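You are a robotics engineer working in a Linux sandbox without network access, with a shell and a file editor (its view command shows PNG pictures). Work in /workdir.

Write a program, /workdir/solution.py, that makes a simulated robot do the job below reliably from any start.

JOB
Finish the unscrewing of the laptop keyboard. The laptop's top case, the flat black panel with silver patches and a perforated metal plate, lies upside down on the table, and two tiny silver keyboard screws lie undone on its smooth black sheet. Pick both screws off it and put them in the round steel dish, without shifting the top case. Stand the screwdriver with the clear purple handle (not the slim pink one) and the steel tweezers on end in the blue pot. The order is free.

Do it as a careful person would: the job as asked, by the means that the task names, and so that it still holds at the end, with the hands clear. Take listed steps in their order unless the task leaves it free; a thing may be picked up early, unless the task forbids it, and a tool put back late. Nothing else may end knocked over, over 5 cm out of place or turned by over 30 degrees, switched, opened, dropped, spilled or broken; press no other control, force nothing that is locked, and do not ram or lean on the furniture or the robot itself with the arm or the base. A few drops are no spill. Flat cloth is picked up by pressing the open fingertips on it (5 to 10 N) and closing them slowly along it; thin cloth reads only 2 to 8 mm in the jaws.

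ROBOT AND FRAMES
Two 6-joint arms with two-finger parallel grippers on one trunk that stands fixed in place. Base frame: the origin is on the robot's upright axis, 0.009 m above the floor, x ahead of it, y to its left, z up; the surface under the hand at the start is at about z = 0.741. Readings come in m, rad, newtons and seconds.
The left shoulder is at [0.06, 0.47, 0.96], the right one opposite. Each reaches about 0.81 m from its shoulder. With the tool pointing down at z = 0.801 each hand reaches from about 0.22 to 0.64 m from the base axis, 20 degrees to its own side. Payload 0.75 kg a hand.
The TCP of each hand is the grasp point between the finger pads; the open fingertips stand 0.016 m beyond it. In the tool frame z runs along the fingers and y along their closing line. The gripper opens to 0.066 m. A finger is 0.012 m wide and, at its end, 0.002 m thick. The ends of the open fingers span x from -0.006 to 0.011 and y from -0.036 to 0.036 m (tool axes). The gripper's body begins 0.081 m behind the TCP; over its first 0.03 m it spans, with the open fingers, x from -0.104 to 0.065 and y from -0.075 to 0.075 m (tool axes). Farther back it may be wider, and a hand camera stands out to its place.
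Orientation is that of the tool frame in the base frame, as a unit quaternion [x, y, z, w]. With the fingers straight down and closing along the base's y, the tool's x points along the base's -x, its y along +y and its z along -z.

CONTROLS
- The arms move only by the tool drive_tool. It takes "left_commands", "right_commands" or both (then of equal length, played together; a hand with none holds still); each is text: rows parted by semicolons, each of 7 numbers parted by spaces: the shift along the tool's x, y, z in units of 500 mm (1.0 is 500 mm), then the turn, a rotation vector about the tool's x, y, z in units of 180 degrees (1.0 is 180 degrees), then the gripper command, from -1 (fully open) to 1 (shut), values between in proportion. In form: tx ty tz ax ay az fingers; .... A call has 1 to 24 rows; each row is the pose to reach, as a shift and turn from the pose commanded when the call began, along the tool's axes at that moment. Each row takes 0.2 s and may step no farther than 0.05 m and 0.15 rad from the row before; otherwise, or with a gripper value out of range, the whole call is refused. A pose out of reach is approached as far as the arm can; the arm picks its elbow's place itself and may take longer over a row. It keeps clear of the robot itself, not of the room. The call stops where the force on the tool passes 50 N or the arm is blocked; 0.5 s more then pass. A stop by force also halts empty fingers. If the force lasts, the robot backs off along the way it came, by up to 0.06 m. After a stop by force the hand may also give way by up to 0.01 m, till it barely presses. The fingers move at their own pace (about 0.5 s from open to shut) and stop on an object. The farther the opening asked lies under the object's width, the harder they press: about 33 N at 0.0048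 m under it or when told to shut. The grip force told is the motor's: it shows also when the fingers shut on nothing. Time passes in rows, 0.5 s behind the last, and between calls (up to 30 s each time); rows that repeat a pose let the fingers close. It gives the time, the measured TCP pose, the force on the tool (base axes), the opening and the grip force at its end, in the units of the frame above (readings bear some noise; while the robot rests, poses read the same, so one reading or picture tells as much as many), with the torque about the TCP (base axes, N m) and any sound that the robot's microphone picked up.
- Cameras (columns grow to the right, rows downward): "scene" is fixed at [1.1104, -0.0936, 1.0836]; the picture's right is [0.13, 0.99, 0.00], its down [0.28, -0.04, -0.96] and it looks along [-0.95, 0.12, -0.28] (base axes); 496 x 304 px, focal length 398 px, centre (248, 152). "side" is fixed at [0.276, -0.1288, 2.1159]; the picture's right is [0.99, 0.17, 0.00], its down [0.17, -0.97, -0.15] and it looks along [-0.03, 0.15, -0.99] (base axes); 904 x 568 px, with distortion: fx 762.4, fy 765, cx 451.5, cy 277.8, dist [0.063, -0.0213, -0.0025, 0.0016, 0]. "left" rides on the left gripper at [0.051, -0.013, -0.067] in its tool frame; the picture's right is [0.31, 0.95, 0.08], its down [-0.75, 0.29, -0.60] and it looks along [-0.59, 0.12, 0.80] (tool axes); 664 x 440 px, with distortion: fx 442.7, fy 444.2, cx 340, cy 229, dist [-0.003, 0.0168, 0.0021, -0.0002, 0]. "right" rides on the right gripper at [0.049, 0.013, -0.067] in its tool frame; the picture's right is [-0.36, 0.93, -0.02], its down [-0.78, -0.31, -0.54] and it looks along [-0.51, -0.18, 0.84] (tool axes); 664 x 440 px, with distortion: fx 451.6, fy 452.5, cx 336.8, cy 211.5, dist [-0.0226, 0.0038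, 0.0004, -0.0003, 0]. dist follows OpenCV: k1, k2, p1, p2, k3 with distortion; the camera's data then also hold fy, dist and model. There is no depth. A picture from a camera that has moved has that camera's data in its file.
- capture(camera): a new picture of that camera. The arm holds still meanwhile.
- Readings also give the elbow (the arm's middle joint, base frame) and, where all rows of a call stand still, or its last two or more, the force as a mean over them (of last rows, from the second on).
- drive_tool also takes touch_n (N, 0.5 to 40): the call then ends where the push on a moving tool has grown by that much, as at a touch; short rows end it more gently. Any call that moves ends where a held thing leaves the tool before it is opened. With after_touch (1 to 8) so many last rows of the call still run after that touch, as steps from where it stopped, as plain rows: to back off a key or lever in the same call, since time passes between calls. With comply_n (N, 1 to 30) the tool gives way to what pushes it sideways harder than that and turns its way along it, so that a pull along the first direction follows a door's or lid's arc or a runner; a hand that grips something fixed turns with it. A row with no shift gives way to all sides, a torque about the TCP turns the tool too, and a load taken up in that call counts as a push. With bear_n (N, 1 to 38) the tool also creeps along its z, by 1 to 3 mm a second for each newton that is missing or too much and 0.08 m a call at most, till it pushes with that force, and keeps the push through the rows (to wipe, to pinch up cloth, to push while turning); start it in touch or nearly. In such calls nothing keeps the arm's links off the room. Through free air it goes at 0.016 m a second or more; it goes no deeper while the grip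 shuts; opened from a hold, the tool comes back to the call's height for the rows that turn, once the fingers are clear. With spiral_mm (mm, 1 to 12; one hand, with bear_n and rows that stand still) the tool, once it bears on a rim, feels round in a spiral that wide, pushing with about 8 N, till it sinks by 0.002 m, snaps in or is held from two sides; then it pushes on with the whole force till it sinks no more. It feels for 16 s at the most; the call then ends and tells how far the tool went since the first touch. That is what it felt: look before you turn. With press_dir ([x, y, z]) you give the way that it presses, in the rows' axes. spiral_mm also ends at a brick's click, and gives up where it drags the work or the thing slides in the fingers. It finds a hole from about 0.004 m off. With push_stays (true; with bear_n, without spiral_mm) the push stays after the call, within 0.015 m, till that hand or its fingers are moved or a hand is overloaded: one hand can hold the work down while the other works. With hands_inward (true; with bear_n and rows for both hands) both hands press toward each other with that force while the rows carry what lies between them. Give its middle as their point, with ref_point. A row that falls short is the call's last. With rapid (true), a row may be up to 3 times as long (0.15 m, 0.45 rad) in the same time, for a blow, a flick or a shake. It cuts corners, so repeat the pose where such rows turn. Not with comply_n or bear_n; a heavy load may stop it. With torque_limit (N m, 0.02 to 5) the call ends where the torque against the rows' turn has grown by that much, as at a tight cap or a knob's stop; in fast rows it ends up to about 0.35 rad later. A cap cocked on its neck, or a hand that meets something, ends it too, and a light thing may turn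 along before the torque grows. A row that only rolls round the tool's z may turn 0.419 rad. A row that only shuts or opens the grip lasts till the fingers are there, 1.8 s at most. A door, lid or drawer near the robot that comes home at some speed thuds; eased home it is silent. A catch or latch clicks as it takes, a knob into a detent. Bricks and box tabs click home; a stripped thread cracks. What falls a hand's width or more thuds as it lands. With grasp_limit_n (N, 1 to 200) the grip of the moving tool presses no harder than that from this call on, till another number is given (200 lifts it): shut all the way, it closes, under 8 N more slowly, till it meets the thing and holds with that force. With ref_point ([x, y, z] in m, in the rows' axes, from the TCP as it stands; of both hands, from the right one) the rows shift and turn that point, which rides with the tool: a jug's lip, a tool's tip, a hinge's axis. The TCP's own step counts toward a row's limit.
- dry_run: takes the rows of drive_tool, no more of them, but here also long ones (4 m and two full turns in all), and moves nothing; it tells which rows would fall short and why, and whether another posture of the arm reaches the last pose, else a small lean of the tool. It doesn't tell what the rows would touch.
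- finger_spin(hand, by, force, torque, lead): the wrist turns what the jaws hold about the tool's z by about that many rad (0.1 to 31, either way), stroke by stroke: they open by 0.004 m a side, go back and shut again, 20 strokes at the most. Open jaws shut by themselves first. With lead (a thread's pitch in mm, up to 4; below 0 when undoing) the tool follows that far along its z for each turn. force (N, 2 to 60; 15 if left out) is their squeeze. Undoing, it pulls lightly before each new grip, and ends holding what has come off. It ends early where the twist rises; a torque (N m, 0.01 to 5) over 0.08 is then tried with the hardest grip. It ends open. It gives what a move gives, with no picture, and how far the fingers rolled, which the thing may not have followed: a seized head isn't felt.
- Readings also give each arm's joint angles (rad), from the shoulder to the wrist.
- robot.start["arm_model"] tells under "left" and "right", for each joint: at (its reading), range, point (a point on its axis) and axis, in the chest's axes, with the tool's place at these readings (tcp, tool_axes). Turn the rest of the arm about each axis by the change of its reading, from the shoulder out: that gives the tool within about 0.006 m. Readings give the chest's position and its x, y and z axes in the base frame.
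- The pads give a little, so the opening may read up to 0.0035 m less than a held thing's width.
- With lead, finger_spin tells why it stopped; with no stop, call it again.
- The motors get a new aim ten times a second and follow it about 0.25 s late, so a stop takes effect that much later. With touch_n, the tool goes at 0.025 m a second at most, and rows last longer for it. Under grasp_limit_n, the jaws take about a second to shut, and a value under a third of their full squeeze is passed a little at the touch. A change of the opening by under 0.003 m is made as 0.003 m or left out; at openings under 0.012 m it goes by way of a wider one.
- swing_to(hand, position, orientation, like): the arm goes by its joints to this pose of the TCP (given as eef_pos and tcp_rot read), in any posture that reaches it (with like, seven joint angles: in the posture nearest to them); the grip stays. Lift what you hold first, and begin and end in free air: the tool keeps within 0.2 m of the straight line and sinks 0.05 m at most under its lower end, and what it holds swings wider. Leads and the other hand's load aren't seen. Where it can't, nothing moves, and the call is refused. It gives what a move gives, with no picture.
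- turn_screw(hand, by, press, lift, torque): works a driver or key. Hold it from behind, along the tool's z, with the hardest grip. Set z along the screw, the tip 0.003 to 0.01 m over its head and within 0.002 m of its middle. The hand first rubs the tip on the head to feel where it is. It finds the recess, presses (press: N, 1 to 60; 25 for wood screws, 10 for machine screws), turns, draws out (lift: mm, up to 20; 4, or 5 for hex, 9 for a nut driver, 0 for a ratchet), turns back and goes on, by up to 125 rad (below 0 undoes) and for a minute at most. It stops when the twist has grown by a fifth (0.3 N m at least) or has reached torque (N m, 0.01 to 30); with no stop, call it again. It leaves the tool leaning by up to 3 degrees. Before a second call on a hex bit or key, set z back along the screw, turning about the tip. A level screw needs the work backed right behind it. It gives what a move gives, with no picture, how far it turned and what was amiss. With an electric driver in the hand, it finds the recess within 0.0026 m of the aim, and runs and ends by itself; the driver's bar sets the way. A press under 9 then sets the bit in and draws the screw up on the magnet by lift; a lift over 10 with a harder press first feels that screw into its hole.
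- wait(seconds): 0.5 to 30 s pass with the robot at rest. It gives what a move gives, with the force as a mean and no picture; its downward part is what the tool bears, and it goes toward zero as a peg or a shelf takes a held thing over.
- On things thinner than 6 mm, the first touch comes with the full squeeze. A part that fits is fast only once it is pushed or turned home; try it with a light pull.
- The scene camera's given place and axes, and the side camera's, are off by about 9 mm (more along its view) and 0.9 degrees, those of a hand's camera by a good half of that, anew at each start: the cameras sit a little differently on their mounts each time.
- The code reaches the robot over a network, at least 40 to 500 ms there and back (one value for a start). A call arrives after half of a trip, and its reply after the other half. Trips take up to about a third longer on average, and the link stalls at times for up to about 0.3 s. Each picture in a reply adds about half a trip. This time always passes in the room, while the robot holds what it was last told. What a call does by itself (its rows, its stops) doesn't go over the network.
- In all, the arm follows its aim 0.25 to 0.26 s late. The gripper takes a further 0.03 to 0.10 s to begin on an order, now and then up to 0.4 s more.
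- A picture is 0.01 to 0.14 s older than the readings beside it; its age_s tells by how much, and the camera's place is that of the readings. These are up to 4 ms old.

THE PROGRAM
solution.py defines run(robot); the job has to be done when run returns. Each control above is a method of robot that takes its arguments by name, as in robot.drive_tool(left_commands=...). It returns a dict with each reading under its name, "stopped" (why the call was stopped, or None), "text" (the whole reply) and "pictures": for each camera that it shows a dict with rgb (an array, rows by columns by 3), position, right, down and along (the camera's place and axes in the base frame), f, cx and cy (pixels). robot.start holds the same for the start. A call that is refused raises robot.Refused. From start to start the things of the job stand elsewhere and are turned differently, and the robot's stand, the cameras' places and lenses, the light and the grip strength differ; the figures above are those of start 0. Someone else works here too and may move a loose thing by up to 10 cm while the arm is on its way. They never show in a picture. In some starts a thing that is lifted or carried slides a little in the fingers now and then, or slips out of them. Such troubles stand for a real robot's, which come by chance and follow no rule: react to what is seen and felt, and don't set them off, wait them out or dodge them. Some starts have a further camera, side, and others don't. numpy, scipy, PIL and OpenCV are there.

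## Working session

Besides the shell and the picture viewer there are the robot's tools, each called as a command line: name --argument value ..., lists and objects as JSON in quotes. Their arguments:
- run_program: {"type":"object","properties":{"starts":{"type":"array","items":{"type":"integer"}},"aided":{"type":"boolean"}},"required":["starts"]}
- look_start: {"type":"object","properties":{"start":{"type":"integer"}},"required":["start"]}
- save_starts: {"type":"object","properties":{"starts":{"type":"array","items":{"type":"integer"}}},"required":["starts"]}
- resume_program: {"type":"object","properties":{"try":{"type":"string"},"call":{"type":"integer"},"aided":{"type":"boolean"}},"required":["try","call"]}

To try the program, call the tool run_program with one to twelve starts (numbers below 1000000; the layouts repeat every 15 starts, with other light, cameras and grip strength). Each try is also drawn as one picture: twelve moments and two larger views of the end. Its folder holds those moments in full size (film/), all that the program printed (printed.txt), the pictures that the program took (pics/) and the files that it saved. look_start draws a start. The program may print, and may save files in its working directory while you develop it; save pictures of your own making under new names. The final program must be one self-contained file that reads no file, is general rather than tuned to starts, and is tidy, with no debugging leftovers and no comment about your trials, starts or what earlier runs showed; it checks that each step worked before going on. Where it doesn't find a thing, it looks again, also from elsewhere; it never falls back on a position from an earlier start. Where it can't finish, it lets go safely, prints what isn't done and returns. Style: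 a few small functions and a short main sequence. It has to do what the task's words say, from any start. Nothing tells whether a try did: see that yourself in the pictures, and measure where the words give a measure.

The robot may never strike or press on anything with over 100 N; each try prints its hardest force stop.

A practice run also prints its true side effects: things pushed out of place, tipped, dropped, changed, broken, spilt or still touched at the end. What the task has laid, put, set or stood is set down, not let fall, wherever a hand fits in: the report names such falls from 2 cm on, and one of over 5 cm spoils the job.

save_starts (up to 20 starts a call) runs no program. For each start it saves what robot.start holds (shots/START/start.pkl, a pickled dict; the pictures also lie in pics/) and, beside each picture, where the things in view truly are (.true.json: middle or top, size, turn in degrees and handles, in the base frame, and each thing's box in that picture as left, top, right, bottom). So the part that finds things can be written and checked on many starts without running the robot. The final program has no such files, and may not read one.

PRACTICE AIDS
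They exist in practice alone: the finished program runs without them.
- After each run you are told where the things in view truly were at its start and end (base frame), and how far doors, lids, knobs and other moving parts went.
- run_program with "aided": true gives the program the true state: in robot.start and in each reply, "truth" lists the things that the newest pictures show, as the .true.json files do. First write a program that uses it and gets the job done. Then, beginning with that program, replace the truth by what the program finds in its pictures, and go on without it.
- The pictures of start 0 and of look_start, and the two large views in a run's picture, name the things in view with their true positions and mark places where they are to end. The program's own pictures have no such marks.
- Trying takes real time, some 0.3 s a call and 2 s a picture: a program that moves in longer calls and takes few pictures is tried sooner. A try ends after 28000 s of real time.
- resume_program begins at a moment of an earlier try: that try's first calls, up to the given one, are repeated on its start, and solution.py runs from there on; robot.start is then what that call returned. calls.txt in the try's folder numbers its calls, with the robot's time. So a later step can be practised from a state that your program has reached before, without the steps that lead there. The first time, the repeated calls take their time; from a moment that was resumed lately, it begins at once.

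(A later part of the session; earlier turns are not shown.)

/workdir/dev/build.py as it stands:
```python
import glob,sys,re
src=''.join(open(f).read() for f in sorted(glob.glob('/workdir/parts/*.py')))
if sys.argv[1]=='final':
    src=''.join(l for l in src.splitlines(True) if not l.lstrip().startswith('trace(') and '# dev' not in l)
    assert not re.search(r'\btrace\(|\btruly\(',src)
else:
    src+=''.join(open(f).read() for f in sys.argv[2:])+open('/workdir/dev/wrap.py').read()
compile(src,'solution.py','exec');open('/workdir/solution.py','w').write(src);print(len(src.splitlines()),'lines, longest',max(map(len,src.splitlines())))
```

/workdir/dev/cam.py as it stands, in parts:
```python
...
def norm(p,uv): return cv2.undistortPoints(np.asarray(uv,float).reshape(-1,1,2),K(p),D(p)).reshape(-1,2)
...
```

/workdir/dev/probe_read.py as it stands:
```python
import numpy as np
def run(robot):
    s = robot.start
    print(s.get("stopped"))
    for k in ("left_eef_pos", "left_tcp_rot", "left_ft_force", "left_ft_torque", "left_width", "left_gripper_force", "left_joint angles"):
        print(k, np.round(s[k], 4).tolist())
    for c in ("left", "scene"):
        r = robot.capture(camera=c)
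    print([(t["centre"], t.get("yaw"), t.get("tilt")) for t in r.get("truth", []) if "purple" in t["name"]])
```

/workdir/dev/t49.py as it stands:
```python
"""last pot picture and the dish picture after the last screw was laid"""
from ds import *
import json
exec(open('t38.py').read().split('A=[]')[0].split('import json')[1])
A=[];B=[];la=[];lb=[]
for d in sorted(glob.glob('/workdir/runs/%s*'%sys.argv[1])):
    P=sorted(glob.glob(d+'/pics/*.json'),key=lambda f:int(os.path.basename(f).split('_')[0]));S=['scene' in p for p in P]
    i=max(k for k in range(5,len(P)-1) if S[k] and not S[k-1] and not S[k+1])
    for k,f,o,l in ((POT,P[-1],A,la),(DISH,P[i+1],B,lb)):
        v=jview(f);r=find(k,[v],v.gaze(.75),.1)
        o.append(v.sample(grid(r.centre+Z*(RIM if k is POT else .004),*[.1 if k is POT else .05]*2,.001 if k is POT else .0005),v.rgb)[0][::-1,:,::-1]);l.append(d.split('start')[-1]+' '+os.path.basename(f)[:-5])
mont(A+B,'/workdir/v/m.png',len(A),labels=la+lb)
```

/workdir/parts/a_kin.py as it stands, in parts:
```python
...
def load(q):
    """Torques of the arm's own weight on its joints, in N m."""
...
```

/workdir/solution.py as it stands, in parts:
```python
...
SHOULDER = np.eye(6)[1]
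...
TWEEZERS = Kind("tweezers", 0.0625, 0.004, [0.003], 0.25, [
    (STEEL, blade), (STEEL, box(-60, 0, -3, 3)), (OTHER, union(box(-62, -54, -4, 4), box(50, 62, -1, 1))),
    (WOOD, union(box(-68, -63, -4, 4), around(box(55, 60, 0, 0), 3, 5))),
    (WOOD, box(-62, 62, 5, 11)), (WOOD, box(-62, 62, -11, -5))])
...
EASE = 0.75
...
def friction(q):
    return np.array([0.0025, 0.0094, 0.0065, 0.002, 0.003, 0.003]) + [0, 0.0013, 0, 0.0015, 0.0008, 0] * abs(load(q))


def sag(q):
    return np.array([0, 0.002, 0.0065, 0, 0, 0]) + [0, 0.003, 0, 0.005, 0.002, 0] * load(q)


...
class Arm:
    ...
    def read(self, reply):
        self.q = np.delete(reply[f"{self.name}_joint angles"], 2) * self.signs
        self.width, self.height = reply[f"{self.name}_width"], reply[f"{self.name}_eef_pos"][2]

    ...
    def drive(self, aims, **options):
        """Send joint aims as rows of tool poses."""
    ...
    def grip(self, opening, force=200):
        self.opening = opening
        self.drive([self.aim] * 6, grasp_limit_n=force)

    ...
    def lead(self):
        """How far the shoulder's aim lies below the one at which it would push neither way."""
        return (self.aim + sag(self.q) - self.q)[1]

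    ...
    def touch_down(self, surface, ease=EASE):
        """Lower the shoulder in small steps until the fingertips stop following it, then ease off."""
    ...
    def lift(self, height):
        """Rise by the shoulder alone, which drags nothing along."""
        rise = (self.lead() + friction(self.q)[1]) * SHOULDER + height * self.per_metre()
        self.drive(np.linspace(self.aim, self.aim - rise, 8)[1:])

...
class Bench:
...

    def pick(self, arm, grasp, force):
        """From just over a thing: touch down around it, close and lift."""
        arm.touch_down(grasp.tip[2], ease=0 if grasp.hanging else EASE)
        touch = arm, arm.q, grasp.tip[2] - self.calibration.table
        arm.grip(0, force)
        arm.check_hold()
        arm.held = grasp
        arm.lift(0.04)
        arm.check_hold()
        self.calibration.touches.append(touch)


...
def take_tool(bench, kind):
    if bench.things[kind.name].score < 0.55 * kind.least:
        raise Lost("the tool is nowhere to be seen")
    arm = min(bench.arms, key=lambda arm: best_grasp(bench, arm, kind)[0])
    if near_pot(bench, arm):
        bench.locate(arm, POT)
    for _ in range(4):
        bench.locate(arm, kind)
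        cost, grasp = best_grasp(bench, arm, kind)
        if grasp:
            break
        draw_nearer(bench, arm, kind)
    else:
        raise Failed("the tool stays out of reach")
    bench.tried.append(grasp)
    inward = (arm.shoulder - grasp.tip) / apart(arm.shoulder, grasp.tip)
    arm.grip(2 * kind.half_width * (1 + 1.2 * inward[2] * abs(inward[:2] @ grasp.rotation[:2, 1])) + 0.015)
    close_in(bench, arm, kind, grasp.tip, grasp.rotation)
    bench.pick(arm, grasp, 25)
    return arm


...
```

resume_program --try "041_start227" --call 300 --aided true

```text
start 227: the program ran to its end; ended at 393 s after 2 calls; force stops 0; side effects: driver purple is still touched; picture: runs/043_start227/film.png
truly, at the start (base frame, m): steel screw dish middle [0.364, 0.03, 0.755], turned -113.0 degrees; clear purple screwdriver middle [0.387, 0.295, 0.749], turned 56.0 degrees; blue tool pot middle [0.428, 0.16, 0.786], turned 129.0 degrees; steel tweezers middle [0.523, -0.023, 0.744], turned -5.0 degrees; touchpad ribbon end middle [0.408, -0.135, 0.759], turned to -0.0 degrees (shut 0.0, open 80.0); touchpad ribbon fold middle [0.394, -0.152, 0.754], turned to -0.0 degrees (shut 0.0, open 80.0); touchpad ribbon root middle [0.402, -0.179, 0.752], turned to -0.5 degrees (shut 0.0, open 80.0); old laptop keyboard middle [0.329, -0.218, 0.747], turned -93.0 degrees; keyboard ribbon fold middle [0.411, -0.211, 0.76], turned to -1.6 degrees (shut 0.0, open 80.0); keyboard ribbon end middle [0.426, -0.209, 0.765], turned to -0.0 degrees (shut 0.0, open 80.0); keyboard ribbon root middle [0.4, -0.212, 0.755], turned to -1.8 degrees (shut 0.0, open 80.0); laptop top case middle [0.336, -0.218, 0.748], turned -93.0 degrees; silver foil tape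 middle [0.361, -0.241, 0.75], turned to -0.0 degrees (shut 0.0, open 150.0); tweezer leaf middle [0.518, -0.022, 0.749], turned to -0.0 degrees (shut 0.0, open 3.0); right laptop speaker middle [0.6, 0.194, 0.75], turned -143.0 degrees; hard drive middle [0.619, 0.126, 0.75], turned -143.0 degrees
truly, at the end (base frame, m): steel screw dish middle [0.364, 0.03, 0.755], turned -113.0 degrees; clear purple screwdriver middle [0.379, 0.301, 0.749], turned 57.0 degrees; blue tool pot middle [0.428, 0.16, 0.786], turned 129.0 degrees; steel tweezers middle [0.432, 0.164, 0.797], turned -122.0 degrees; tweezer leaf middle [0.438, 0.165, 0.801], turned to -0.0 degrees (shut 0.0, open 3.0); right laptop speaker middle [0.6, 0.194, 0.75], turned -143.0 degrees; hard drive middle [0.619, 0.126, 0.75], turned -143.0 degrees; opened laptop middle [0.7, 0.16, 0.751], turned -143.0 degrees; touchpad ribbon end middle [0.408, -0.135, 0.758], turned to -0.0 degrees (shut 0.0, open 80.0); laptop battery middle [0.739, 0.103, 0.752], turned -143.0 degrees; touchpad ribbon fold middle [0.394, -0.152, 0.754], turned to -0.3 degrees (shut 0.0, open 80.0); touchpad ribbon root middle [0.402, -0.179, 0.752], turned to -0.8 degrees (shut 0.0, open 80.0)
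truly, parts that move: touchpad ribbon end turns from 0 (shut) to 80 (open) degrees: -0 at the start, -0 to -0 on the way, -0 at the end; touchpad ribbon fold turns from 0 (shut) to 80 (open) degrees: -0 at the start, -0.3 to -0 on the way, -0.3 at the end; touchpad ribbon root turns from 0 (shut) to 80 (open) degrees: -0.5 at the start, -0.8 to -0.5 on the way, -0.8 at the end; keyboard ribbon fold turns from 0 (shut) to 80 (open) degrees: -1.6 at the start, -1.6 to -1.6 on the way, -1.6 at the end; keyboard ribbon end turns from 0 (shut) to 80 (open) degrees: -0 at the start, -0 to -0 on the way, -0 at the end; keyboard ribbon root turns from 0 (shut) to 80 (open) degrees: -1.8 at the start, -1.8 to -1.8 on the way, -1.8 at the end; silver foil tape turns from 0 (shut) to 150 (open) degrees: -0 at the start, -0 to -0 on the way, -0 at the end; tweezer leaf turns from 0 (shut) to 3 (open) degrees: -0 at the start, -0 to -0 on the way, -0 at the end
None
left_eef_pos [0.3538, 0.2631, 0.7596]
left_tcp_rot [0.895, 0.445, 0.012, 0.023]
left_ft_force [-17.0, 11.3, 29.8]
left_ft_torque [0.52, 0.84, 0.05]
left_width 0.0097
left_gripper_force 32.8
left_joint angles [0.613, 0.433, 0.0, 2.11, -0.002, 0.545, -1.604]
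[([0.379, 0.301, 0.749], 57.0, 62)]
```

```bash
cd /workdir && cp solution.py dev/probe_read.py && cp final_v5.py solution.py && ls runs | tail -3
```

```text
041_start233
042_start227
043_start227
```

View /workdir/v/h227.png

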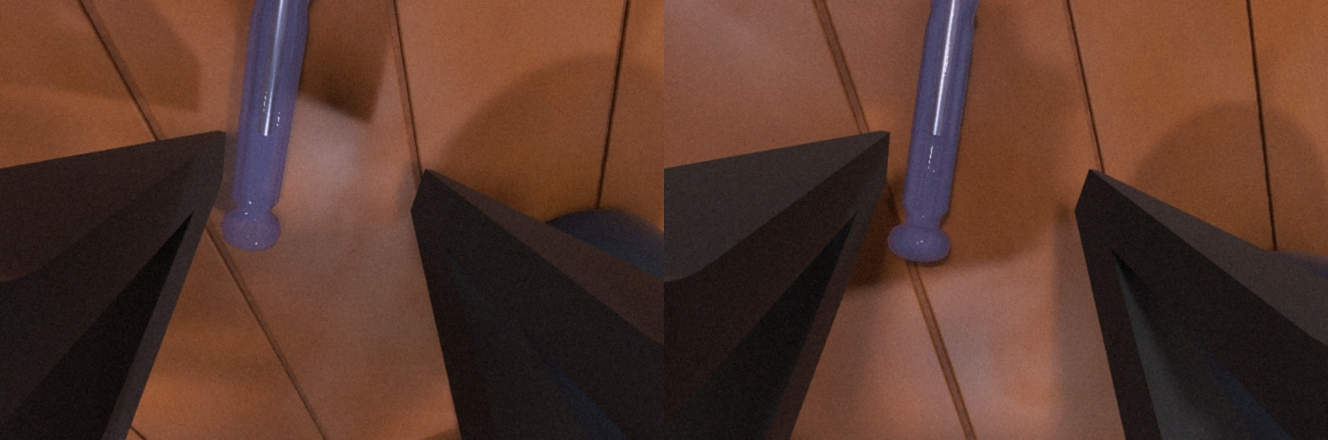

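View /workdir/v/h230.png

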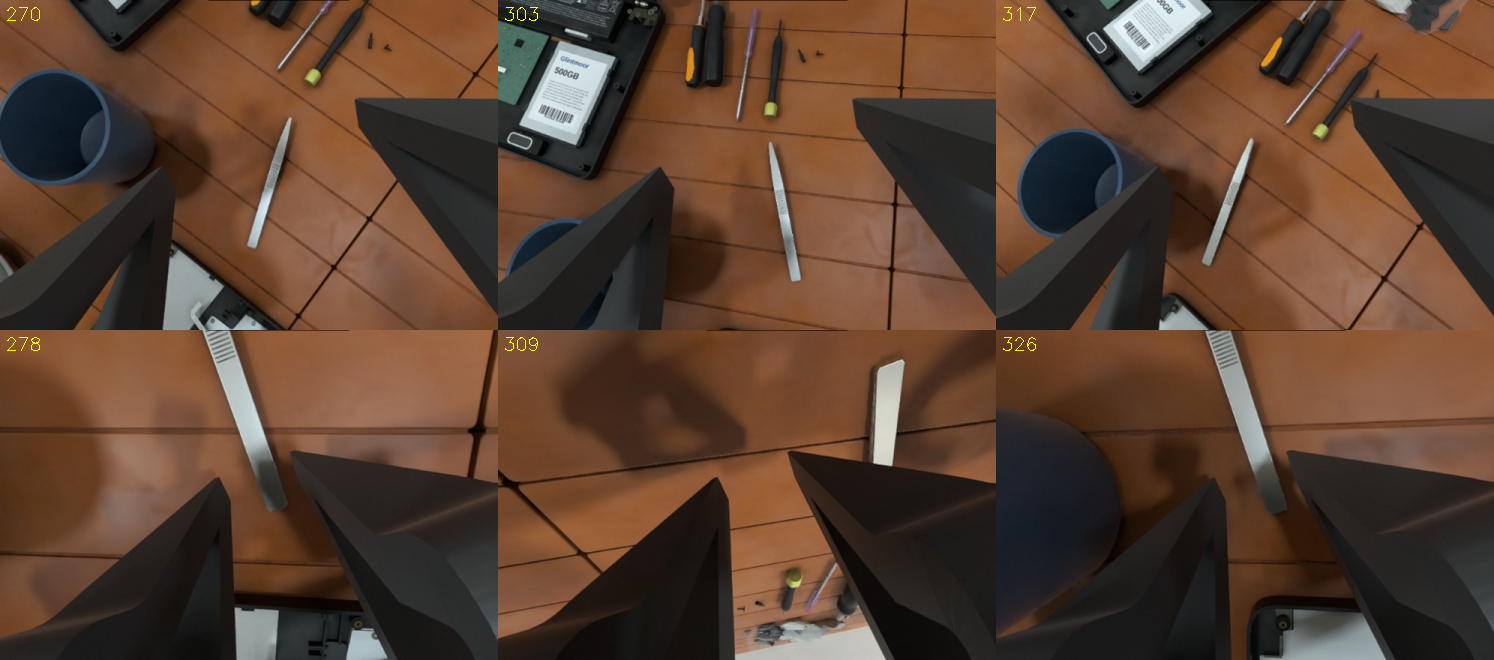

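```bash
cd /workdir/dev && cat > t64.py <<'E'
import glob,pickle,numpy as np
from scipy.spatial.transform import Rotation
np.set_printoptions(precision=1,suppress=True,linewidth=170)
R=[]
for f in sorted(glob.glob('/workdir/runs/0[12][0-9]*/log.pkl')):
    if int(f.split('/')[-2][:3])<13: continue
    L=pickle.load(open(f,'rb'))
    for i,(n,kw,r) in enumerate(L):
        if n=='drive_tool' and kw.get('grasp_limit_n')==25:
            h='left' if 'left_commands' in kw else 'right';p=L[i-1][2]
            M=Rotation.from_quat(p[h+'_tcp_rot']).as_matrix();sh=np.array([.06,.47 if h=='left' else -.47,0]);o=(p[h+'_eef_pos']-sh)[:2]
            R.append((f.split('/')[-2],np.linalg.norm(p[h+'_ft_force']),np.linalg.norm(r[h+'_ft_force']),p[h+'_width']*1e3,r[h+'_width']*1e3,np.degrees(abs(np.arcsin(M[2,1]))),np.linalg.norm(o)*100,abs(o@M[:2,1])/np.linalg.norm(o),1e3*np.linalg.norm(np.subtract(r[h+'_eef_pos'],p[h+'_eef_pos'])[:2]),1e3*(r[h+'_eef_pos'][2]-p[h+'_eef_pos'][2])))
pickle.dump(R,open('/tmp/t64.pkl','wb'))
A=np.array([r[1:] for r in R]);sd=A[:,3]>8.6
for nm,m in (('screwdriver',sd),('tweezers',~sd)):
    print(nm,m.sum(),'before',np.percentile(A[m,0],[50,90,100]),'after',np.percentile(A[m,1],[50,90,100]),'roll',np.percentile(A[m,4],[50,75,90,100]),'dz',np.percentile(A[m,8],[0,10,50,90,100]))
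print('run, F before, F after, open, held, roll, reach cm, radial, dxy, dz')
for k in np.argsort(-A[:,1])[:14]: print(R[k][0],A[k])
print('most rolled');
for k in np.argsort(-A[:,4]*sd)[:8]: print(R[k][0],A[k])
E
python3 t64.py
```

```text
screwdriver 84 before [12.2 19.4 32.7] after [12.7 21.7 39.6] roll [ 1.   3.1  8.6 24.6] dz [-3.  -1.7  0.   0.2  0.5]
tweezers 107 before [17.6 29.3 35.2] after [16.5 30.9 35.2] roll [ 1.9  3.7 13.5 26.1] dz [-3.9 -1.5 -0.1  0.2  3.7]
run, F before, F after, open, held, roll, reach cm, radial, dxy, dz
022_start107 [16.4 39.6 39.1  9.6  5.5 37.   1.  12.6 -2. ]
014_start69 [29.9 35.2 25.3  7.7  3.9 57.3  0.9  1.3 -0.1]
029_start133 [ 9.5 35.2 25.8  7.1 13.3 64.4  1.   0.2 -1.6]
017_start73 [26.  34.2 26.3  7.6  1.8 61.2  1.   0.8  0.2]
016_start28 [30.8 34.  26.   0.  26.1 67.5  0.9  1.  -3.9]
014_start72 [32.2 33.6 25.1  7.6  4.3 64.1  0.1  0.8  0.1]
014_start73 [ 6.7 33.3 26.   7.6  1.9 61.1  1.   0.2 -0.1]
024_start69 [17.9 32.9 26.2  7.7  9.2 65.1  0.9  0.4 -1.3]
025_start69 [ 8.  32.4 25.7  7.7  3.9 57.2  0.9  2.2 -0.4]
014_start70 [26.3 31.9 24.1  6.3 14.5 64.6  0.9  0.4  0.2]
022_start102 [12.5 31.5 24.3  7.8  3.5 60.6  0.2  4.9  0. ]
018_start55 [25.4 31.3 26.2  7.7  8.5 62.6  1.   0.6 -1.4]
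014_start71 [ 7.6 31.  32.5  9.5  3.3 64.7  0.6  0.6  0.1]
016_start70 [ 8.5 30.6 26.2  5.9 14.8 64.7  1.   0.4 -2. ]
most rolled
016_start75 [10.8 10.1 29.   9.7 24.6 25.4  0.1  2.6 -1.4]
024_start60 [17.3 11.7 28.9  9.9 23.3 24.9  0.   0.4 -1.1]
022_start105 [14.7  9.8 29.8  9.6 23.1 25.   0.   1.3 -1.8]
025_start69 [ 9.1  9.7 35.4  9.7 16.9 44.9  0.9  2.1 -2.7]
021_start84 [15.5  9.1 35.8  9.6 11.5 44.8  0.9  1.3 -2.6]
023_start114 [13.1  8.6 36.   9.7 11.1 44.7  0.9  1.4 -2.5]
029_start132 [12.7 12.4 36.   9.7 10.4 52.3  1.   1.2 -2.2]
021_start87 [14.4 20.3 36.   9.8  9.9 45.6  1.   3.3 -2.6]
```

```bash
cd /workdir && cp final_v5.py solution.py && cat >> solution.py <<'E'


def run(robot):
    arm = Arm(robot, "left")
    arm.opening = 0.039
    arm.aim = arm.q - sag(arm.q) + (friction(arm.q)[1] + 0.007) * SHOULDER
    def show(tag):
        s = robot.wait(seconds=0.5)
        print(tag, *[np.round(s["left_" + k], 4).tolist() for k in ("eef_pos", "ft_force", "width")])
    show("start")
    arm.drive([arm.aim - (arm.lead() + EASE * friction(arm.q)[1]) * SHOULDER])
    show("eased")
    arm.grip(0, 25)
    show("closed")
    arm.lift(0.04)
    show("lifted")
    print([(t["centre"], t.get("yaw"), t.get("foot_top_z")) for t in robot.capture(camera="left").get("truth", []) if "purple" in t["name"]])
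E
```

```text
(no output)
```

resume_program --try "041_start227" --call 299 --aided true

```text
start 227: the program ran to its end; ended at 399 s after 8 calls; force stops 0; side effects: driver purple is still touched; picture: runs/044_start227/film.png
truly, at the start (base frame, m): steel screw dish middle [0.364, 0.03, 0.755], turned -113.0 degrees; clear purple screwdriver middle [0.387, 0.295, 0.749], turned 56.0 degrees; blue tool pot middle [0.428, 0.16, 0.786], turned 129.0 degrees; steel tweezers middle [0.523, -0.023, 0.744], turned -5.0 degrees; touchpad ribbon end middle [0.408, -0.135, 0.759], turned to -0.0 degrees (shut 0.0, open 80.0); touchpad ribbon fold middle [0.394, -0.152, 0.754], turned to -0.0 degrees (shut 0.0, open 80.0); touchpad ribbon root middle [0.402, -0.179, 0.752], turned to -0.5 degrees (shut 0.0, open 80.0); old laptop keyboard middle [0.329, -0.218, 0.747], turned -93.0 degrees; keyboard ribbon fold middle [0.411, -0.211, 0.76], turned to -1.6 degrees (shut 0.0, open 80.0); keyboard ribbon end middle [0.426, -0.209, 0.765], turned to -0.0 degrees (shut 0.0, open 80.0); keyboard ribbon root middle [0.4, -0.212, 0.755], turned to -1.8 degrees (shut 0.0, open 80.0); laptop top case middle [0.336, -0.218, 0.748], turned -93.0 degrees; silver foil tape middle [0.361, -0.241, 0.75], turned to -0.0 degrees (shut 0.0, open 150.0); tweezer leaf middle [0.518, -0.022, 0.749], turned to -0.0 degrees (shut 0.0, open 3.0); right laptop speaker middle [0.6, 0.194, 0.75], turned -143.0 degrees; hard drive middle [0.619, 0.126, 0.75], turned -143.0 degrees
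truly, at the end (base frame, m): steel screw dish middle [0.364, 0.03, 0.755], turned -113.0 degrees; clear purple screwdriver middle [0.403, 0.283, 0.788], turned 56.0 degrees; blue tool pot middle [0.428, 0.16, 0.786], turned 129.0 degrees; steel tweezers middle [0.432, 0.164, 0.797], turned -122.0 degrees; tweezer leaf middle [0.438, 0.165, 0.801], turned to -0.0 degrees (shut 0.0, open 3.0); right laptop speaker middle [0.6, 0.194, 0.75], turned -143.0 degrees; hard drive middle [0.619, 0.126, 0.75], turned -143.0 degrees; opened laptop middle [0.7, 0.16, 0.751], turned -143.0 degrees; touchpad ribbon end middle [0.408, -0.135, 0.758], turned to -0.0 degrees (shut 0.0, open 80.0); laptop battery middle [0.739, 0.103, 0.752], turned -143.0 degrees; touchpad ribbon fold middle [0.394, -0.152, 0.754], turned to -0.3 degrees (shut 0.0, open 80.0); laptop screen lid middle [0.765, 0.074, 0.858], turned to 94.2 degrees (shut 0.0, open 130.0); touchpad ribbon root middle [0.402, -0.179, 0.752], turned to -0.8 degrees (shut 0.0, open 80.0)
truly, parts that move: touchpad ribbon end turns from 0 (shut) to 80 (open) degrees: -0 at the start, -0 to -0 on the way, -0 at the end; touchpad ribbon fold turns from 0 (shut) to 80 (open) degrees: -0 at the start, -0.3 to -0 on the way, -0.3 at the end; touchpad ribbon root turns from 0 (shut) to 80 (open) degrees: -0.5 at the start, -0.8 to -0.5 on the way, -0.8 at the end; keyboard ribbon fold turns from 0 (shut) to 80 (open) degrees: -1.6 at the start, -1.6 to -1.6 on the way, -1.6 at the end; keyboard ribbon end turns from 0 (shut) to 80 (open) degrees: -0 at the start, -0 to -0 on the way, -0 at the end; keyboard ribbon root turns from 0 (shut) to 80 (open) degrees: -1.8 at the start, -1.8 to -1.8 on the way, -1.8 at the end; silver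 foil tape turns from 0 (shut) to 150 (open) degrees: -0 at the start, -0 to -0 on the way, -0 at the end; tweezer leaf turns from 0 (shut) to 3 (open) degrees: -0 at the start, -0 to -0 on the way, -0 at the end
start [0.361, 0.2581, 0.7613] [-5.4, 2.3, 18.5] 0.0392
eased [0.361, 0.2582, 0.7613] [-7.0, 3.1, 0.0] 0.0392
closed [0.3625, 0.2584, 0.7617] [2.1, -2.1, -0.3] 0.0097
lifted [0.3768, 0.2477, 0.8007] [4.1, -3.7, -7.4] 0.0097
[([0.403, 0.283, 0.788], 56.0, [0.778, 0.798])]
```

```bash
cd /workdir && cp final_v5.py solution.py
```

```text
(no output)
```

```bash
cd /workdir && cp -r parts parts_v5 && python3 - <<'E'
import glob
def rep(a,b):
    n=0
    for f in glob.glob('/workdir/parts/*.py'):
        s=open(f).read()
        if a in s:
            n+=s.count(a);open(f,'w').write(s.replace(a,b))
    assert n==1,(a,n)
rep('def pick(self, arm, grasp, force):','def pick(self, arm, grasp, force, ease=EASE):')
rep('arm.touch_down(grasp.tip[2], ease=0 if grasp.hanging else EASE)','arm.touch_down(grasp.tip[2], ease)')
rep('''    bench.pick(arm, grasp, 25)
''','''    follow_table = kind is TWEEZERS or abs(grasp.rotation[2, 1]) > 0.15  # A flat tool or a rolled hand needs the push kept up.
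    bench.pick(arm, grasp, 25, ease=0 if follow_table else EASE)
''')
E
python3 dev/build.py final && cp solution.py final_v6.py && diff final_v5.py final_v6.py; grep -cE "trace|truly\(|# dev|LEAN|open\(|imwrite|truth" solution.py
```

```text
1087 lines, longest 137
776c776
<     def pick(self, arm, grasp, force):
---
>     def pick(self, arm, grasp, force, ease=EASE):
778c778
<         arm.touch_down(grasp.tip[2], ease=0 if grasp.hanging else EASE)
---
>         arm.touch_down(grasp.tip[2], ease)
1004c1004,1005
<     bench.pick(arm, grasp, 25)
---
>     follow_table = kind is TWEEZERS or abs(grasp.rotation[2, 1]) > 0.15  # A flat tool or a rolled hand needs the push kept up.
>     bench.pick(arm, grasp, 25, ease=0 if follow_table else EASE)
0
```

run_program --starts '[240,241,242,243,244,245,246,247]'

```text
start 240: the program ran to its end; ended at 500 s after 340 calls; force stops 0; side effects: none; picture: runs/045_start240/film.png
truly, at the start (base frame, m): steel screw dish middle [0.303, 0.1, 0.752], turned -54.0 degrees; clear purple screwdriver middle [0.244, 0.242, 0.746], turned -50.0 degrees; blue tool pot middle [0.48, 0.105, 0.784], turned -110.0 degrees; steel tweezers middle [0.521, -0.175, 0.742], turned -3.0 degrees; keyboard ribbon end middle [0.43, -0.177, 0.762], turned to -0.0 degrees (shut 0.0, open 80.0); keyboard ribbon fold middle [0.416, -0.181, 0.757], turned to -1.6 degrees (shut 0.0, open 80.0); keyboard ribbon root middle [0.405, -0.184, 0.752], turned to -1.8 degrees (shut 0.0, open 80.0); silver foil tape middle [0.371, -0.22, 0.747], turned to -0.0 degrees (shut 0.0, open 150.0); touchpad ribbon root middle [0.402, -0.152, 0.749], turned to -0.5 degrees (shut 0.0, open 80.0); laptop top case middle [0.343, -0.201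, 0.745], turned -83.0 degrees; touchpad ribbon fold middle [0.389, -0.127, 0.751], turned to -0.0 degrees (shut 0.0, open 80.0); touchpad ribbon end middle [0.4, -0.107, 0.756], turned to -0.0 degrees (shut 0.0, open 80.0); old laptop keyboard middle [0.337, -0.203, 0.744], turned -83.0 degrees; tweezer leaf middle [0.516, -0.174, 0.746], turned to -0.0 degrees (shut 0.0, open 3.0); yellow-capped precision screwdriver middle [0.672, -0.057, 0.746], turned 16.0 degrees; screwdriver bit middle [0.711, -0.081, 0.743], turned -7.0 degrees
truly, at the end (base frame, m): steel screw dish middle [0.299, 0.1, 0.752], turned -54.0 degrees; clear purple screwdriver middle [0.483, 0.098, 0.798], turned 116.0 degrees; blue tool pot middle [0.48, 0.105, 0.784], turned -110.0 degrees; steel tweezers middle [0.487, 0.107, 0.795], turned -132.0 degrees
truly, parts that move: keyboard ribbon end turns from 0 (shut) to 80 (open) degrees: -0 at the start, -0.2 to -0 on the way, -0.2 at the end; keyboard ribbon fold turns from 0 (shut) to 80 (open) degrees: -1.6 at the start, -2.1 to -1.6 on the way, -2.1 at the end; keyboard ribbon root turns from 0 (shut) to 80 (open) degrees: -1.8 at the start, -2.3 to -1.8 on the way, -2.3 at the end; silver foil tape turns from 0 (shut) to 150 (open) degrees: -0 at the start, -0 to -0 on the way, -0 at the end; touchpad ribbon root turns from 0 (shut) to 80 (open) degrees: -0.5 at the start, -0.9 to -0.5 on the way, -0.9 at the end; touchpad ribbon fold turns from 0 (shut) to 80 (open) degrees: -0 at the start, -0.3 to -0 on the way, -0.3 at the end; touchpad ribbon end turns from 0 (shut) to 80 (open) degrees: -0 at the start, -0 to -0 on the way, -0 at the end; tweezer leaf turns from 0 (shut) to 3 (open) degrees: -0 at the start, -0 to 0.6 on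 the way, -0 at the end
Done.

start 241: the program ran to its end; ended at 450 s after 339 calls; force stops 0; side effects: none; picture: runs/045_start241/film.png
truly, at the start (base frame, m): keyboard screw middle [0.288, -0.095, 0.754], turned -69.0 degrees; steel screw dish middle [0.272, 0.087, 0.759], turned 16.0 degrees; keyboard screw middle [0.28, -0.16, 0.754], turned 64.0 degrees; clear purple screwdriver middle [0.416, 0.321, 0.752], turned -19.0 degrees; blue tool pot middle [0.465, 0.079, 0.79], turned 78.0 degrees; steel tweezers middle [0.617, -0.159, 0.748], turned 14.0 degrees; old laptop keyboard middle [0.342, -0.19, 0.75], turned -90.0 degrees; touchpad ribbon fold middle [0.403, -0.121, 0.758], turned to -0.0 degrees (shut 0.0, open 80.0); touchpad ribbon end middle [0.416, -0.103, 0.762], turned to -0.0 degrees (shut 0.0, open 80.0); laptop top case middle [0.349, -0.189, 0.751], turned -90.0 degrees; touchpad ribbon root middle [0.413, -0.147, 0.755], turned to -0.5 degrees (shut 0.0, open 80.0); keyboard ribbon fold middle [0.423, -0.178, 0.763], turned to -1.6 degrees (shut 0.0, open 80.0); keyboard ribbon root middle [0.412, -0.18, 0.759], turned to -1.8 degrees (shut 0.0, open 80.0); silver foil tape middle [0.374, -0.211, 0.753], turned to -0.0 degrees (shut 0.0, open 150.0); keyboard ribbon end middle [0.438, -0.175, 0.769], turned to -0.0 degrees (shut 0.0, open 80.0); right laptop speaker middle [0.57, 0.239, 0.754], turned -121.0 degrees
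truly, at the end (base frame, m): keyboard screw middle [0.273, 0.097, 0.753], turned -73.0 degrees; steel screw dish middle [0.272, 0.085, 0.759], turned 16.0 degrees; keyboard screw middle [0.27, 0.072, 0.753], turned 66.0 degrees; clear purple screwdriver middle [0.467, 0.068, 0.805], turned 142.0 degrees; blue tool pot middle [0.465, 0.079, 0.79], turned 78.0 degrees; steel tweezers middle [0.475, 0.086, 0.801], turned -123.0 degrees
truly, parts that move: touchpad ribbon fold turns from 0 (shut) to 80 (open) degrees: -0 at the start, -0.3 to -0 on the way, -0.3 at the end; touchpad ribbon end turns from 0 (shut) to 80 (open) degrees: -0 at the start, -0 to -0 on the way, -0 at the end; touchpad ribbon root turns from 0 (shut) to 80 (open) degrees: -0.5 at the start, -0.8 to -0.5 on the way, -0.8 at the end; keyboard ribbon fold turns from 0 (shut) to 80 (open) degrees: -1.6 at the start, -2.1 to -1.6 on the way, -2.1 at the end; keyboard ribbon root turns from 0 (shut) to 80 (open) degrees: -1.8 at the start, -2 to -1.8 on the way, -2 at the end; silver foil tape turns from 0 (shut) to 150 (open) degrees: -0 at the start, -0 to -0 on the way, -0 at the end; keyboard ribbon end turns from 0 (shut) to 80 (open) degrees: -0 at the start, -0.2 to -0 on the way, -0.2 at the end; laptop screen lid turns from 0 (shut) to 130 (open) degrees: 94.2 at the start, 94.2 to 94.2 on the way, 94.2 at the end
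Done.

start 242: the program ran to its end; ended at 538 s after 336 calls; force stops 0; side effects: none; picture: runs/045_start242/film.png
truly, at the start (base frame, m): steel screw dish middle [0.364, 0.03, 0.755], turned -113.0 degrees; clear purple screwdriver middle [0.387, 0.295, 0.749], turned 56.0 degrees; blue tool pot middle [0.428, 0.16, 0.786], turned 129.0 degrees; steel tweezers middle [0.523, -0.023, 0.744], turned -5.0 degrees; touchpad ribbon end middle [0.408, -0.135, 0.759], turned to -0.0 degrees (shut 0.0, open 80.0); touchpad ribbon fold middle [0.394, -0.152, 0.754], turned to -0.0 degrees (shut 0.0, open 80.0); touchpad ribbon root middle [0.402, -0.179, 0.752], turned to -0.5 degrees (shut 0.0, open 80.0); keyboard ribbon end middle [0.426, -0.209, 0.765], turned to -0.0 degrees (shut 0.0, open 80.0); keyboard ribbon fold middle [0.411, -0.211, 0.76], turned to -1.6 degrees (shut 0.0, open 80.0); keyboard ribbon root middle [0.4, -0.212, 0.755], turned to -1.8 degrees (shut 0.0, open 80.0); old laptop keyboard middle [0.329, -0.218, 0.747], turned -93.0 degrees; laptop top case middle [0.336, -0.218, 0.748], turned -93.0 degrees; silver foil tape middle [0.361, -0.241, 0.75], turned to -0.0 degrees (shut 0.0, open 150.0); tweezer leaf middle [0.518, -0.022, 0.749], turned to -0.0 degrees (shut 0.0, open 3.0); right laptop speaker middle [0.6, 0.194, 0.75], turned -143.0 degrees; hard drive middle [0.619, 0.126, 0.75], turned -143.0 degrees
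truly, at the end (base frame, m): steel screw dish middle [0.365, 0.031, 0.755], turned -113.0 degrees; clear purple screwdriver middle [0.433, 0.154, 0.801], turned 145.0 degrees; blue tool pot middle [0.428, 0.16, 0.786], turned 129.0 degrees; steel tweezers middle [0.435, 0.163, 0.8], turned -128.0 degrees
truly, parts that move: touchpad ribbon end turns from 0 (shut) to 80 (open) degrees: -0 at the start, -0.1 to -0 on the way, -0.1 at the end; touchpad ribbon fold turns from 0 (shut) to 80 (open) degrees: -0 at the start, -0.4 to -0 on the way, -0.4 at the end; touchpad ribbon root turns from 0 (shut) to 80 (open) degrees: -0.5 at the start, -1 to -0.5 on the way, -1 at the end; keyboard ribbon end turns from 0 (shut) to 80 (open) degrees: -0 at the start, -0.2 to -0 on the way, -0.2 at the end; keyboard ribbon fold turns from 0 (shut) to 80 (open) degrees: -1.6 at the start, -2.3 to -1.6 on the way, -2.3 at the end; keyboard ribbon root turns from 0 (shut) to 80 (open) degrees: -1.8 at the start, -2.4 to -1.8 on the way, -2.4 at the end; silver foil tape turns from 0 (shut) to 150 (open) degrees: -0 at the start, -0 to -0 on the way, -0 at the end; tweezer leaf turns from 0 (shut) to 3 (open) degrees: -0 at the start, -0 to 0.1 on the way, -0 at the end
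Done.

start 243: the program ran to its end; ended at 449 s after 310 calls; force stops 0; side effects: none; picture: runs/045_start243/film.png
truly, at the start (base frame, m): steel screw dish middle [0.26, -0.882, 0.771], turned -68.0 degrees; clear purple screwdriver middle [0.393, -0.708, 0.765], turned 106.0 degrees; blue tool pot middle [0.426, -0.911, 0.802], turned 160.0 degrees; steel tweezers middle [0.196, -1.054, 0.76], turned -41.0 degrees; old laptop keyboard middle [0.007, -0.803, 0.763], turned -174.0 degrees; touchpad ribbon fold middle [0.082, -0.856, 0.77], turned to -0.0 degrees (shut 0.0, open 80.0); touchpad ribbon end middle [0.101, -0.867, 0.775], turned to -0.0 degrees (shut 0.0, open 80.0); laptop top case middle [0.009, -0.809, 0.764], turned -174.0 degrees; keyboard ribbon fold middle [0.027, -0.882, 0.776], turned to -1.6 degrees (shut 0.0, open 80.0); touchpad ribbon root middle [0.057, -0.868, 0.768], turned to -0.5 degrees (shut 0.0, open 80.0); silver foil tape middle [-0.011, -0.837, 0.766], turned to -0.0 degrees (shut 0.0, open 150.0); keyboard ribbon end middle [0.031, -0.896, 0.781], turned to -0.0 degrees (shut 0.0, open 80.0); keyboard ribbon root middle [0.024, -0.871, 0.771], turned to -1.8 degrees (shut 0.0, open 80.0)
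truly, at the end (base frame, m): steel screw dish middle [0.26, -0.882, 0.771], turned -68.0 degrees; clear purple screwdriver middle [0.435, -0.915, 0.817], turned 119.0 degrees; blue tool pot middle [0.426, -0.911, 0.802], turned 160.0 degrees
truly, parts that move: touchpad ribbon fold turns from 0 (shut) to 80 (open) degrees: -0 at the start, -0.3 to -0 on the way, -0.3 at the end; touchpad ribbon end turns from 0 (shut) to 80 (open) degrees: -0 at the start, -0.1 to -0 on the way, -0.1 at the end; keyboard ribbon fold turns from 0 (shut) to 80 (open) degrees: -1.6 at the start, -2.1 to -1.6 on the way, -2.1 at the end; touchpad ribbon root turns from 0 (shut) to 80 (open) degrees: -0.5 at the start, -0.9 to -0.5 on the way, -0.9 at the end; silver foil tape turns from 0 (shut) to 150 (open) degrees: -0 at the start, -0 to -0 on the way, -0 at the end; keyboard ribbon end turns from 0 (shut) to 80 (open) degrees: -0 at the start, -0.2 to -0 on the way, -0.2 at the end; keyboard ribbon root turns from 0 (shut) to 80 (open) degrees: -1.8 at the start, -2.3 to -1.8 on the way, -2.3 at the end; tweezer leaf turns from 0 (shut) to 3 (open) degrees: -0 at the start, -0 to 0.7 on the way, -0 at the end
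Done.

start 244: the program ran to its end; ended at 500 s after 356 calls; force stops 0; side effects: none; picture: runs/045_start244/film.png
truly, at the start (base frame, m): keyboard screw middle [0.264, -0.08, 0.762], turned 113.0 degrees; steel screw dish middle [0.266, 0.066, 0.766], turned 175.0 degrees; keyboard screw middle [0.256, -0.133, 0.762], turned -90.0 degrees; clear purple screwdriver middle [0.374, 0.363, 0.76], turned 61.0 degrees; blue tool pot middle [0.48, 0.212, 0.797], turned -105.0 degrees; steel tweezers middle [0.523, -0.124, 0.755], turned 26.0 degrees; old laptop keyboard middle [0.316, -0.167, 0.758], turned -89.0 degrees; touchpad ribbon fold middle [0.376, -0.097, 0.765], turned to -0.0 degrees (shut 0.0, open 80.0); laptop top case middle [0.324, -0.166, 0.759], turned -89.0 degrees; touchpad ribbon end middle [0.389, -0.079, 0.77], turned to -0.0 degrees (shut 0.0, open 80.0); keyboard ribbon fold middle [0.397, -0.154, 0.771], turned to -1.6 degrees (shut 0.0, open 80.0); silver foil tape middle [0.349, -0.188, 0.761], turned to -0.0 degrees (shut 0.0, open 150.0); keyboard ribbon root middle [0.387, -0.156, 0.766], turned to -1.8 degrees (shut 0.0, open 80.0); keyboard ribbon end middle [0.412, -0.151, 0.776], turned to -0.0 degrees (shut 0.0, open 80.0); touchpad ribbon root middle [0.387, -0.123, 0.763], turned to -0.5 degrees (shut 0.0, open 80.0); left laptop speaker middle [0.571, 0.256, 0.761], turned -71.0 degrees
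truly, at the end (base frame, m): steel screw dish middle [0.266, 0.066, 0.766], turned 175.0 degrees; clear purple screwdriver middle [0.478, 0.218, 0.812], turned -52.0 degrees; blue tool pot middle [0.482, 0.211, 0.797], turned -106.0 degrees; steel tweezers middle [0.474, 0.207, 0.811], turned 67.0 degrees; tweezer leaf middle [0.471, 0.201, 0.813], turned to -0.0 degrees (shut 0.0, open 3.0)
truly, parts that move: touchpad ribbon fold turns from 0 (shut) to 80 (open) degrees: -0 at the start, -0.3 to -0 on the way, -0.3 at the end; touchpad ribbon end turns from 0 (shut) to 80 (open) degrees: -0 at the start, -0.1 to -0 on the way, -0.1 at the end; keyboard ribbon fold turns from 0 (shut) to 80 (open) degrees: -1.6 at the start, -2.1 to -1.6 on the way, -2.1 at the end; silver foil tape turns from 0 (shut) to 150 (open) degrees: -0 at the start, -0 to -0 on the way, -0 at the end; keyboard ribbon root turns from 0 (shut) to 80 (open) degrees: -1.8 at the start, -2.3 to -1.8 on the way, -2.3 at the end; keyboard ribbon end turns from 0 (shut) to 80 (open) degrees: -0 at the start, -0.2 to -0 on the way, -0.2 at the end; touchpad ribbon root turns from 0 (shut) to 80 (open) degrees: -0.5 at the start, -0.9 to -0.5 on the way, -0.9 at the end; laptop screen lid turns from 0 (shut) to 130 (open) degrees: 94.2 at the start, 94.2 to 94.2 on the way, 94.2 at the end
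tweezers into the pot: stopped in row 7 (right hand): the held thing left the tool; the commanded pose is now the measured one
Done.

start 245: the program ran to its end; ended at 644 s after 370 calls; force stops 0; side effects: none; picture: runs/045_start245/film.png
truly, at the start (base frame, m): steel screw dish middle [0.269, 0.144, 0.756], turned 170.0 degrees; clear purple screwdriver middle [0.287, 0.361, 0.75], turned 59.0 degrees; blue tool pot middle [0.466, 0.137, 0.787], turned 172.0 degrees; steel tweezers middle [0.536, 0.001, 0.745], turned 25.0 degrees; touchpad ribbon end middle [0.409, -0.024, 0.76], turned to -0.0 degrees (shut 0.0, open 80.0); touchpad ribbon fold middle [0.397, -0.043, 0.755], turned to -0.0 degrees (shut 0.0, open 80.0); keyboard ribbon end middle [0.437, -0.095, 0.766], turned to -0.0 degrees (shut 0.0, open 80.0); keyboard ribbon fold middle [0.422, -0.098, 0.761], turned to -1.6 degrees (shut 0.0, open 80.0); touchpad ribbon root middle [0.41, -0.069, 0.753], turned to -0.5 degrees (shut 0.0, open 80.0); keyboard ribbon root middle [0.412, -0.101, 0.756], turned to -1.8 degrees (shut 0.0, open 80.0); laptop top case middle [0.35, -0.116, 0.749], turned -85.0 degrees; old laptop keyboard middle [0.343, -0.117, 0.748], turned -85.0 degrees; silver foil tape middle [0.377, -0.136, 0.751], turned to -0.0 degrees (shut 0.0, open 150.0); tweezer leaf middle [0.531, -0.001, 0.75], turned to -0.0 degrees (shut 0.0, open 3.0); yellow-capped precision screwdriver middle [0.681, 0.043, 0.75], turned 7.0 degrees; screwdriver bit middle [0.699, 0.021, 0.746], turned 34.0 degrees
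truly, at the end (base frame, m): steel screw dish middle [0.27, 0.138, 0.756], turned 170.0 degrees; clear purple screwdriver middle [0.471, 0.129, 0.802], turned 148.0 degrees; blue tool pot middle [0.466, 0.137, 0.787], turned 172.0 degrees; steel tweezers middle [0.472, 0.14, 0.798], turned -128.0 degrees
truly, parts that move: touchpad ribbon end turns from 0 (shut) to 80 (open) degrees: -0 at the start, -0.1 to -0 on the way, -0.1 at the end; touchpad ribbon fold turns from 0 (shut) to 80 (open) degrees: -0 at the start, -0.4 to -0 on the way, -0.4 at the end; keyboard ribbon end turns from 0 (shut) to 80 (open) degrees: -0 at the start, -0.2 to -0 on the way, -0.2 at the end; keyboard ribbon fold turns from 0 (shut) to 80 (open) degrees: -1.6 at the start, -2.3 to -1.6 on the way, -2.3 at the end; touchpad ribbon root turns from 0 (shut) to 80 (open) degrees: -0.5 at the start, -1 to -0.5 on the way, -1 at the end; keyboard ribbon root turns from 0 (shut) to 80 (open) degrees: -1.8 at the start, -2.4 to -1.8 on the way, -2.4 at the end; silver foil tape turns from 0 (shut) to 150 (open) degrees: -0 at the start, -0 to -0 on the way, -0 at the end; tweezer leaf turns from 0 (shut) to 3 (open) degrees: -0 at the start, -0 to 0.2 on the way, -0 at the end
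tweezers into the pot: the tool has been moved
Done.

start 246: the program ran to its end; ended at 487 s after 306 calls; force stops 0; side effects: none; picture: runs/045_start246/film.png
truly, at the start (base frame, m): steel screw dish middle [0.469, -0.595, 0.769], turned -99.0 degrees; clear purple screwdriver middle [0.726, -0.58, 0.763], turned -21.0 degrees; blue tool pot middle [0.511, -0.768, 0.801], turned 94.0 degrees
truly, at the end (base frame, m): steel screw dish middle [0.468, -0.596, 0.769], turned -99.0 degrees; clear purple screwdriver middle [0.506, -0.759, 0.816], turned -27.0 degrees; blue tool pot middle [0.511, -0.767, 0.801], turned 94.0 degrees; steel tweezers middle [0.519, -0.774, 0.812], turned 145.0 degrees
truly, parts that move: keyboard ribbon fold turns from 0 (shut) to 80 (open) degrees: -1.6 at the start, -2.6 to -1.6 on the way, -2.6 at the end; keyboard ribbon end turns from 0 (shut) to 80 (open) degrees: -0 at the start, -0.3 to -0 on the way, -0.3 at the end; silver foil tape turns from 0 (shut) to 150 (open) degrees: -0 at the start, -0 to -0 on the way, -0 at the end; tweezer leaf turns from 0 (shut) to 3 (open) degrees: -0 at the start, -0 to 0.4 on the way, -0 at the end; touchpad ribbon fold turns from 0 (shut) to 80 (open) degrees: -0 at the start, -0.6 to -0 on the way, -0.6 at the end; touchpad ribbon end turns from 0 (shut) to 80 (open) degrees: -0 at the start, -0.1 to -0 on the way, -0.1 at the end; touchpad ribbon root turns from 0 (shut) to 80 (open) degrees: -0.5 at the start, -1.2 to -0.5 on the way, -1.2 at the end; keyboard ribbon root turns from 0 (shut) to 80 (open) degrees: -1.8 at the start, -2.7 to -1.8 on the way, -2.7 at the end
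Done.

start 247: the program ran to its end; ended at 479 s after 374 calls; force stops 0; side effects: none; picture: runs/045_start247/film.png
truly, at the start (base frame, m): steel screw dish middle [0.266, 0.159, 0.753], turned -142.0 degrees; clear purple screwdriver middle [0.321, 0.322, 0.747], turned -30.0 degrees; blue tool pot middle [0.453, 0.174, 0.784], turned -37.0 degrees; steel tweezers middle [0.548, 0.019, 0.742], turned 77.0 degrees; touchpad ribbon end middle [0.404, -0.038, 0.756], turned to -0.0 degrees (shut 0.0, open 80.0); touchpad ribbon fold middle [0.392, -0.056, 0.752], turned to -0.0 degrees (shut 0.0, open 80.0); keyboard ribbon end middle [0.43, -0.109, 0.763], turned to -0.0 degrees (shut 0.0, open 80.0); keyboard ribbon fold middle [0.416, -0.112, 0.758], turned to -1.6 degrees (shut 0.0, open 80.0); touchpad ribbon root middle [0.404, -0.082, 0.75], turned to -0.5 degrees (shut 0.0, open 80.0); keyboard ribbon root middle [0.405, -0.115, 0.753], turned to -1.8 degrees (shut 0.0, open 80.0); laptop top case middle [0.343, -0.128, 0.746], turned -87.0 degrees; old laptop keyboard middle [0.336, -0.129, 0.745], turned -87.0 degrees; silver foil tape middle [0.369, -0.148, 0.748], turned to -0.0 degrees (shut 0.0, open 150.0); tweezer leaf middle [0.547, 0.014, 0.747], turned to -0.0 degrees (shut 0.0, open 3.0); yellow-capped precision screwdriver middle [0.672, 0.025, 0.747], turned 20.0 degrees; screwdriver bit middle [0.692, 0.005, 0.743], turned 19.0 degrees
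truly, at the end (base frame, m): steel screw dish middle [0.266, 0.152, 0.753], turned -141.0 degrees; clear purple screwdriver middle [0.458, 0.178, 0.799], turned 142.0 degrees; blue tool pot middle [0.45, 0.181, 0.784], turned -35.0 degrees; steel tweezers middle [0.45, 0.17, 0.799], turned 49.0 degrees
truly, parts that move: touchpad ribbon end turns from 0 (shut) to 80 (open) degrees: -0 at the start, -0.1 to -0 on the way, -0.1 at the end; touchpad ribbon fold turns from 0 (shut) to 80 (open) degrees: -0 at the start, -0.4 to -0 on the way, -0.4 at the end; keyboard ribbon end turns from 0 (shut) to 80 (open) degrees: -0 at the start, -0.2 to -0 on the way, -0.2 at the end; keyboard ribbon fold turns from 0 (shut) to 80 (open) degrees: -1.6 at the start, -2.2 to -1.6 on the way, -2.2 at the end; touchpad ribbon root turns from 0 (shut) to 80 (open) degrees: -0.5 at the start, -0.9 to -0.5 on the way, -0.9 at the end; keyboard ribbon root turns from 0 (shut) to 80 (open) degrees: -1.8 at the start, -2.3 to -1.8 on the way, -2.3 at the end; silver foil tape turns from 0 (shut) to 150 (open) degrees: -0 at the start, -0 to -0 on the way, -0 at the end; tweezer leaf turns from 0 (shut) to 3 (open) degrees: -0 at the start, -0 to -0 on the way, -0 at the end
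Done.
```

```bash
cd /workdir && cd dev && python3 t49.py 045
```

```text
(no output)
```

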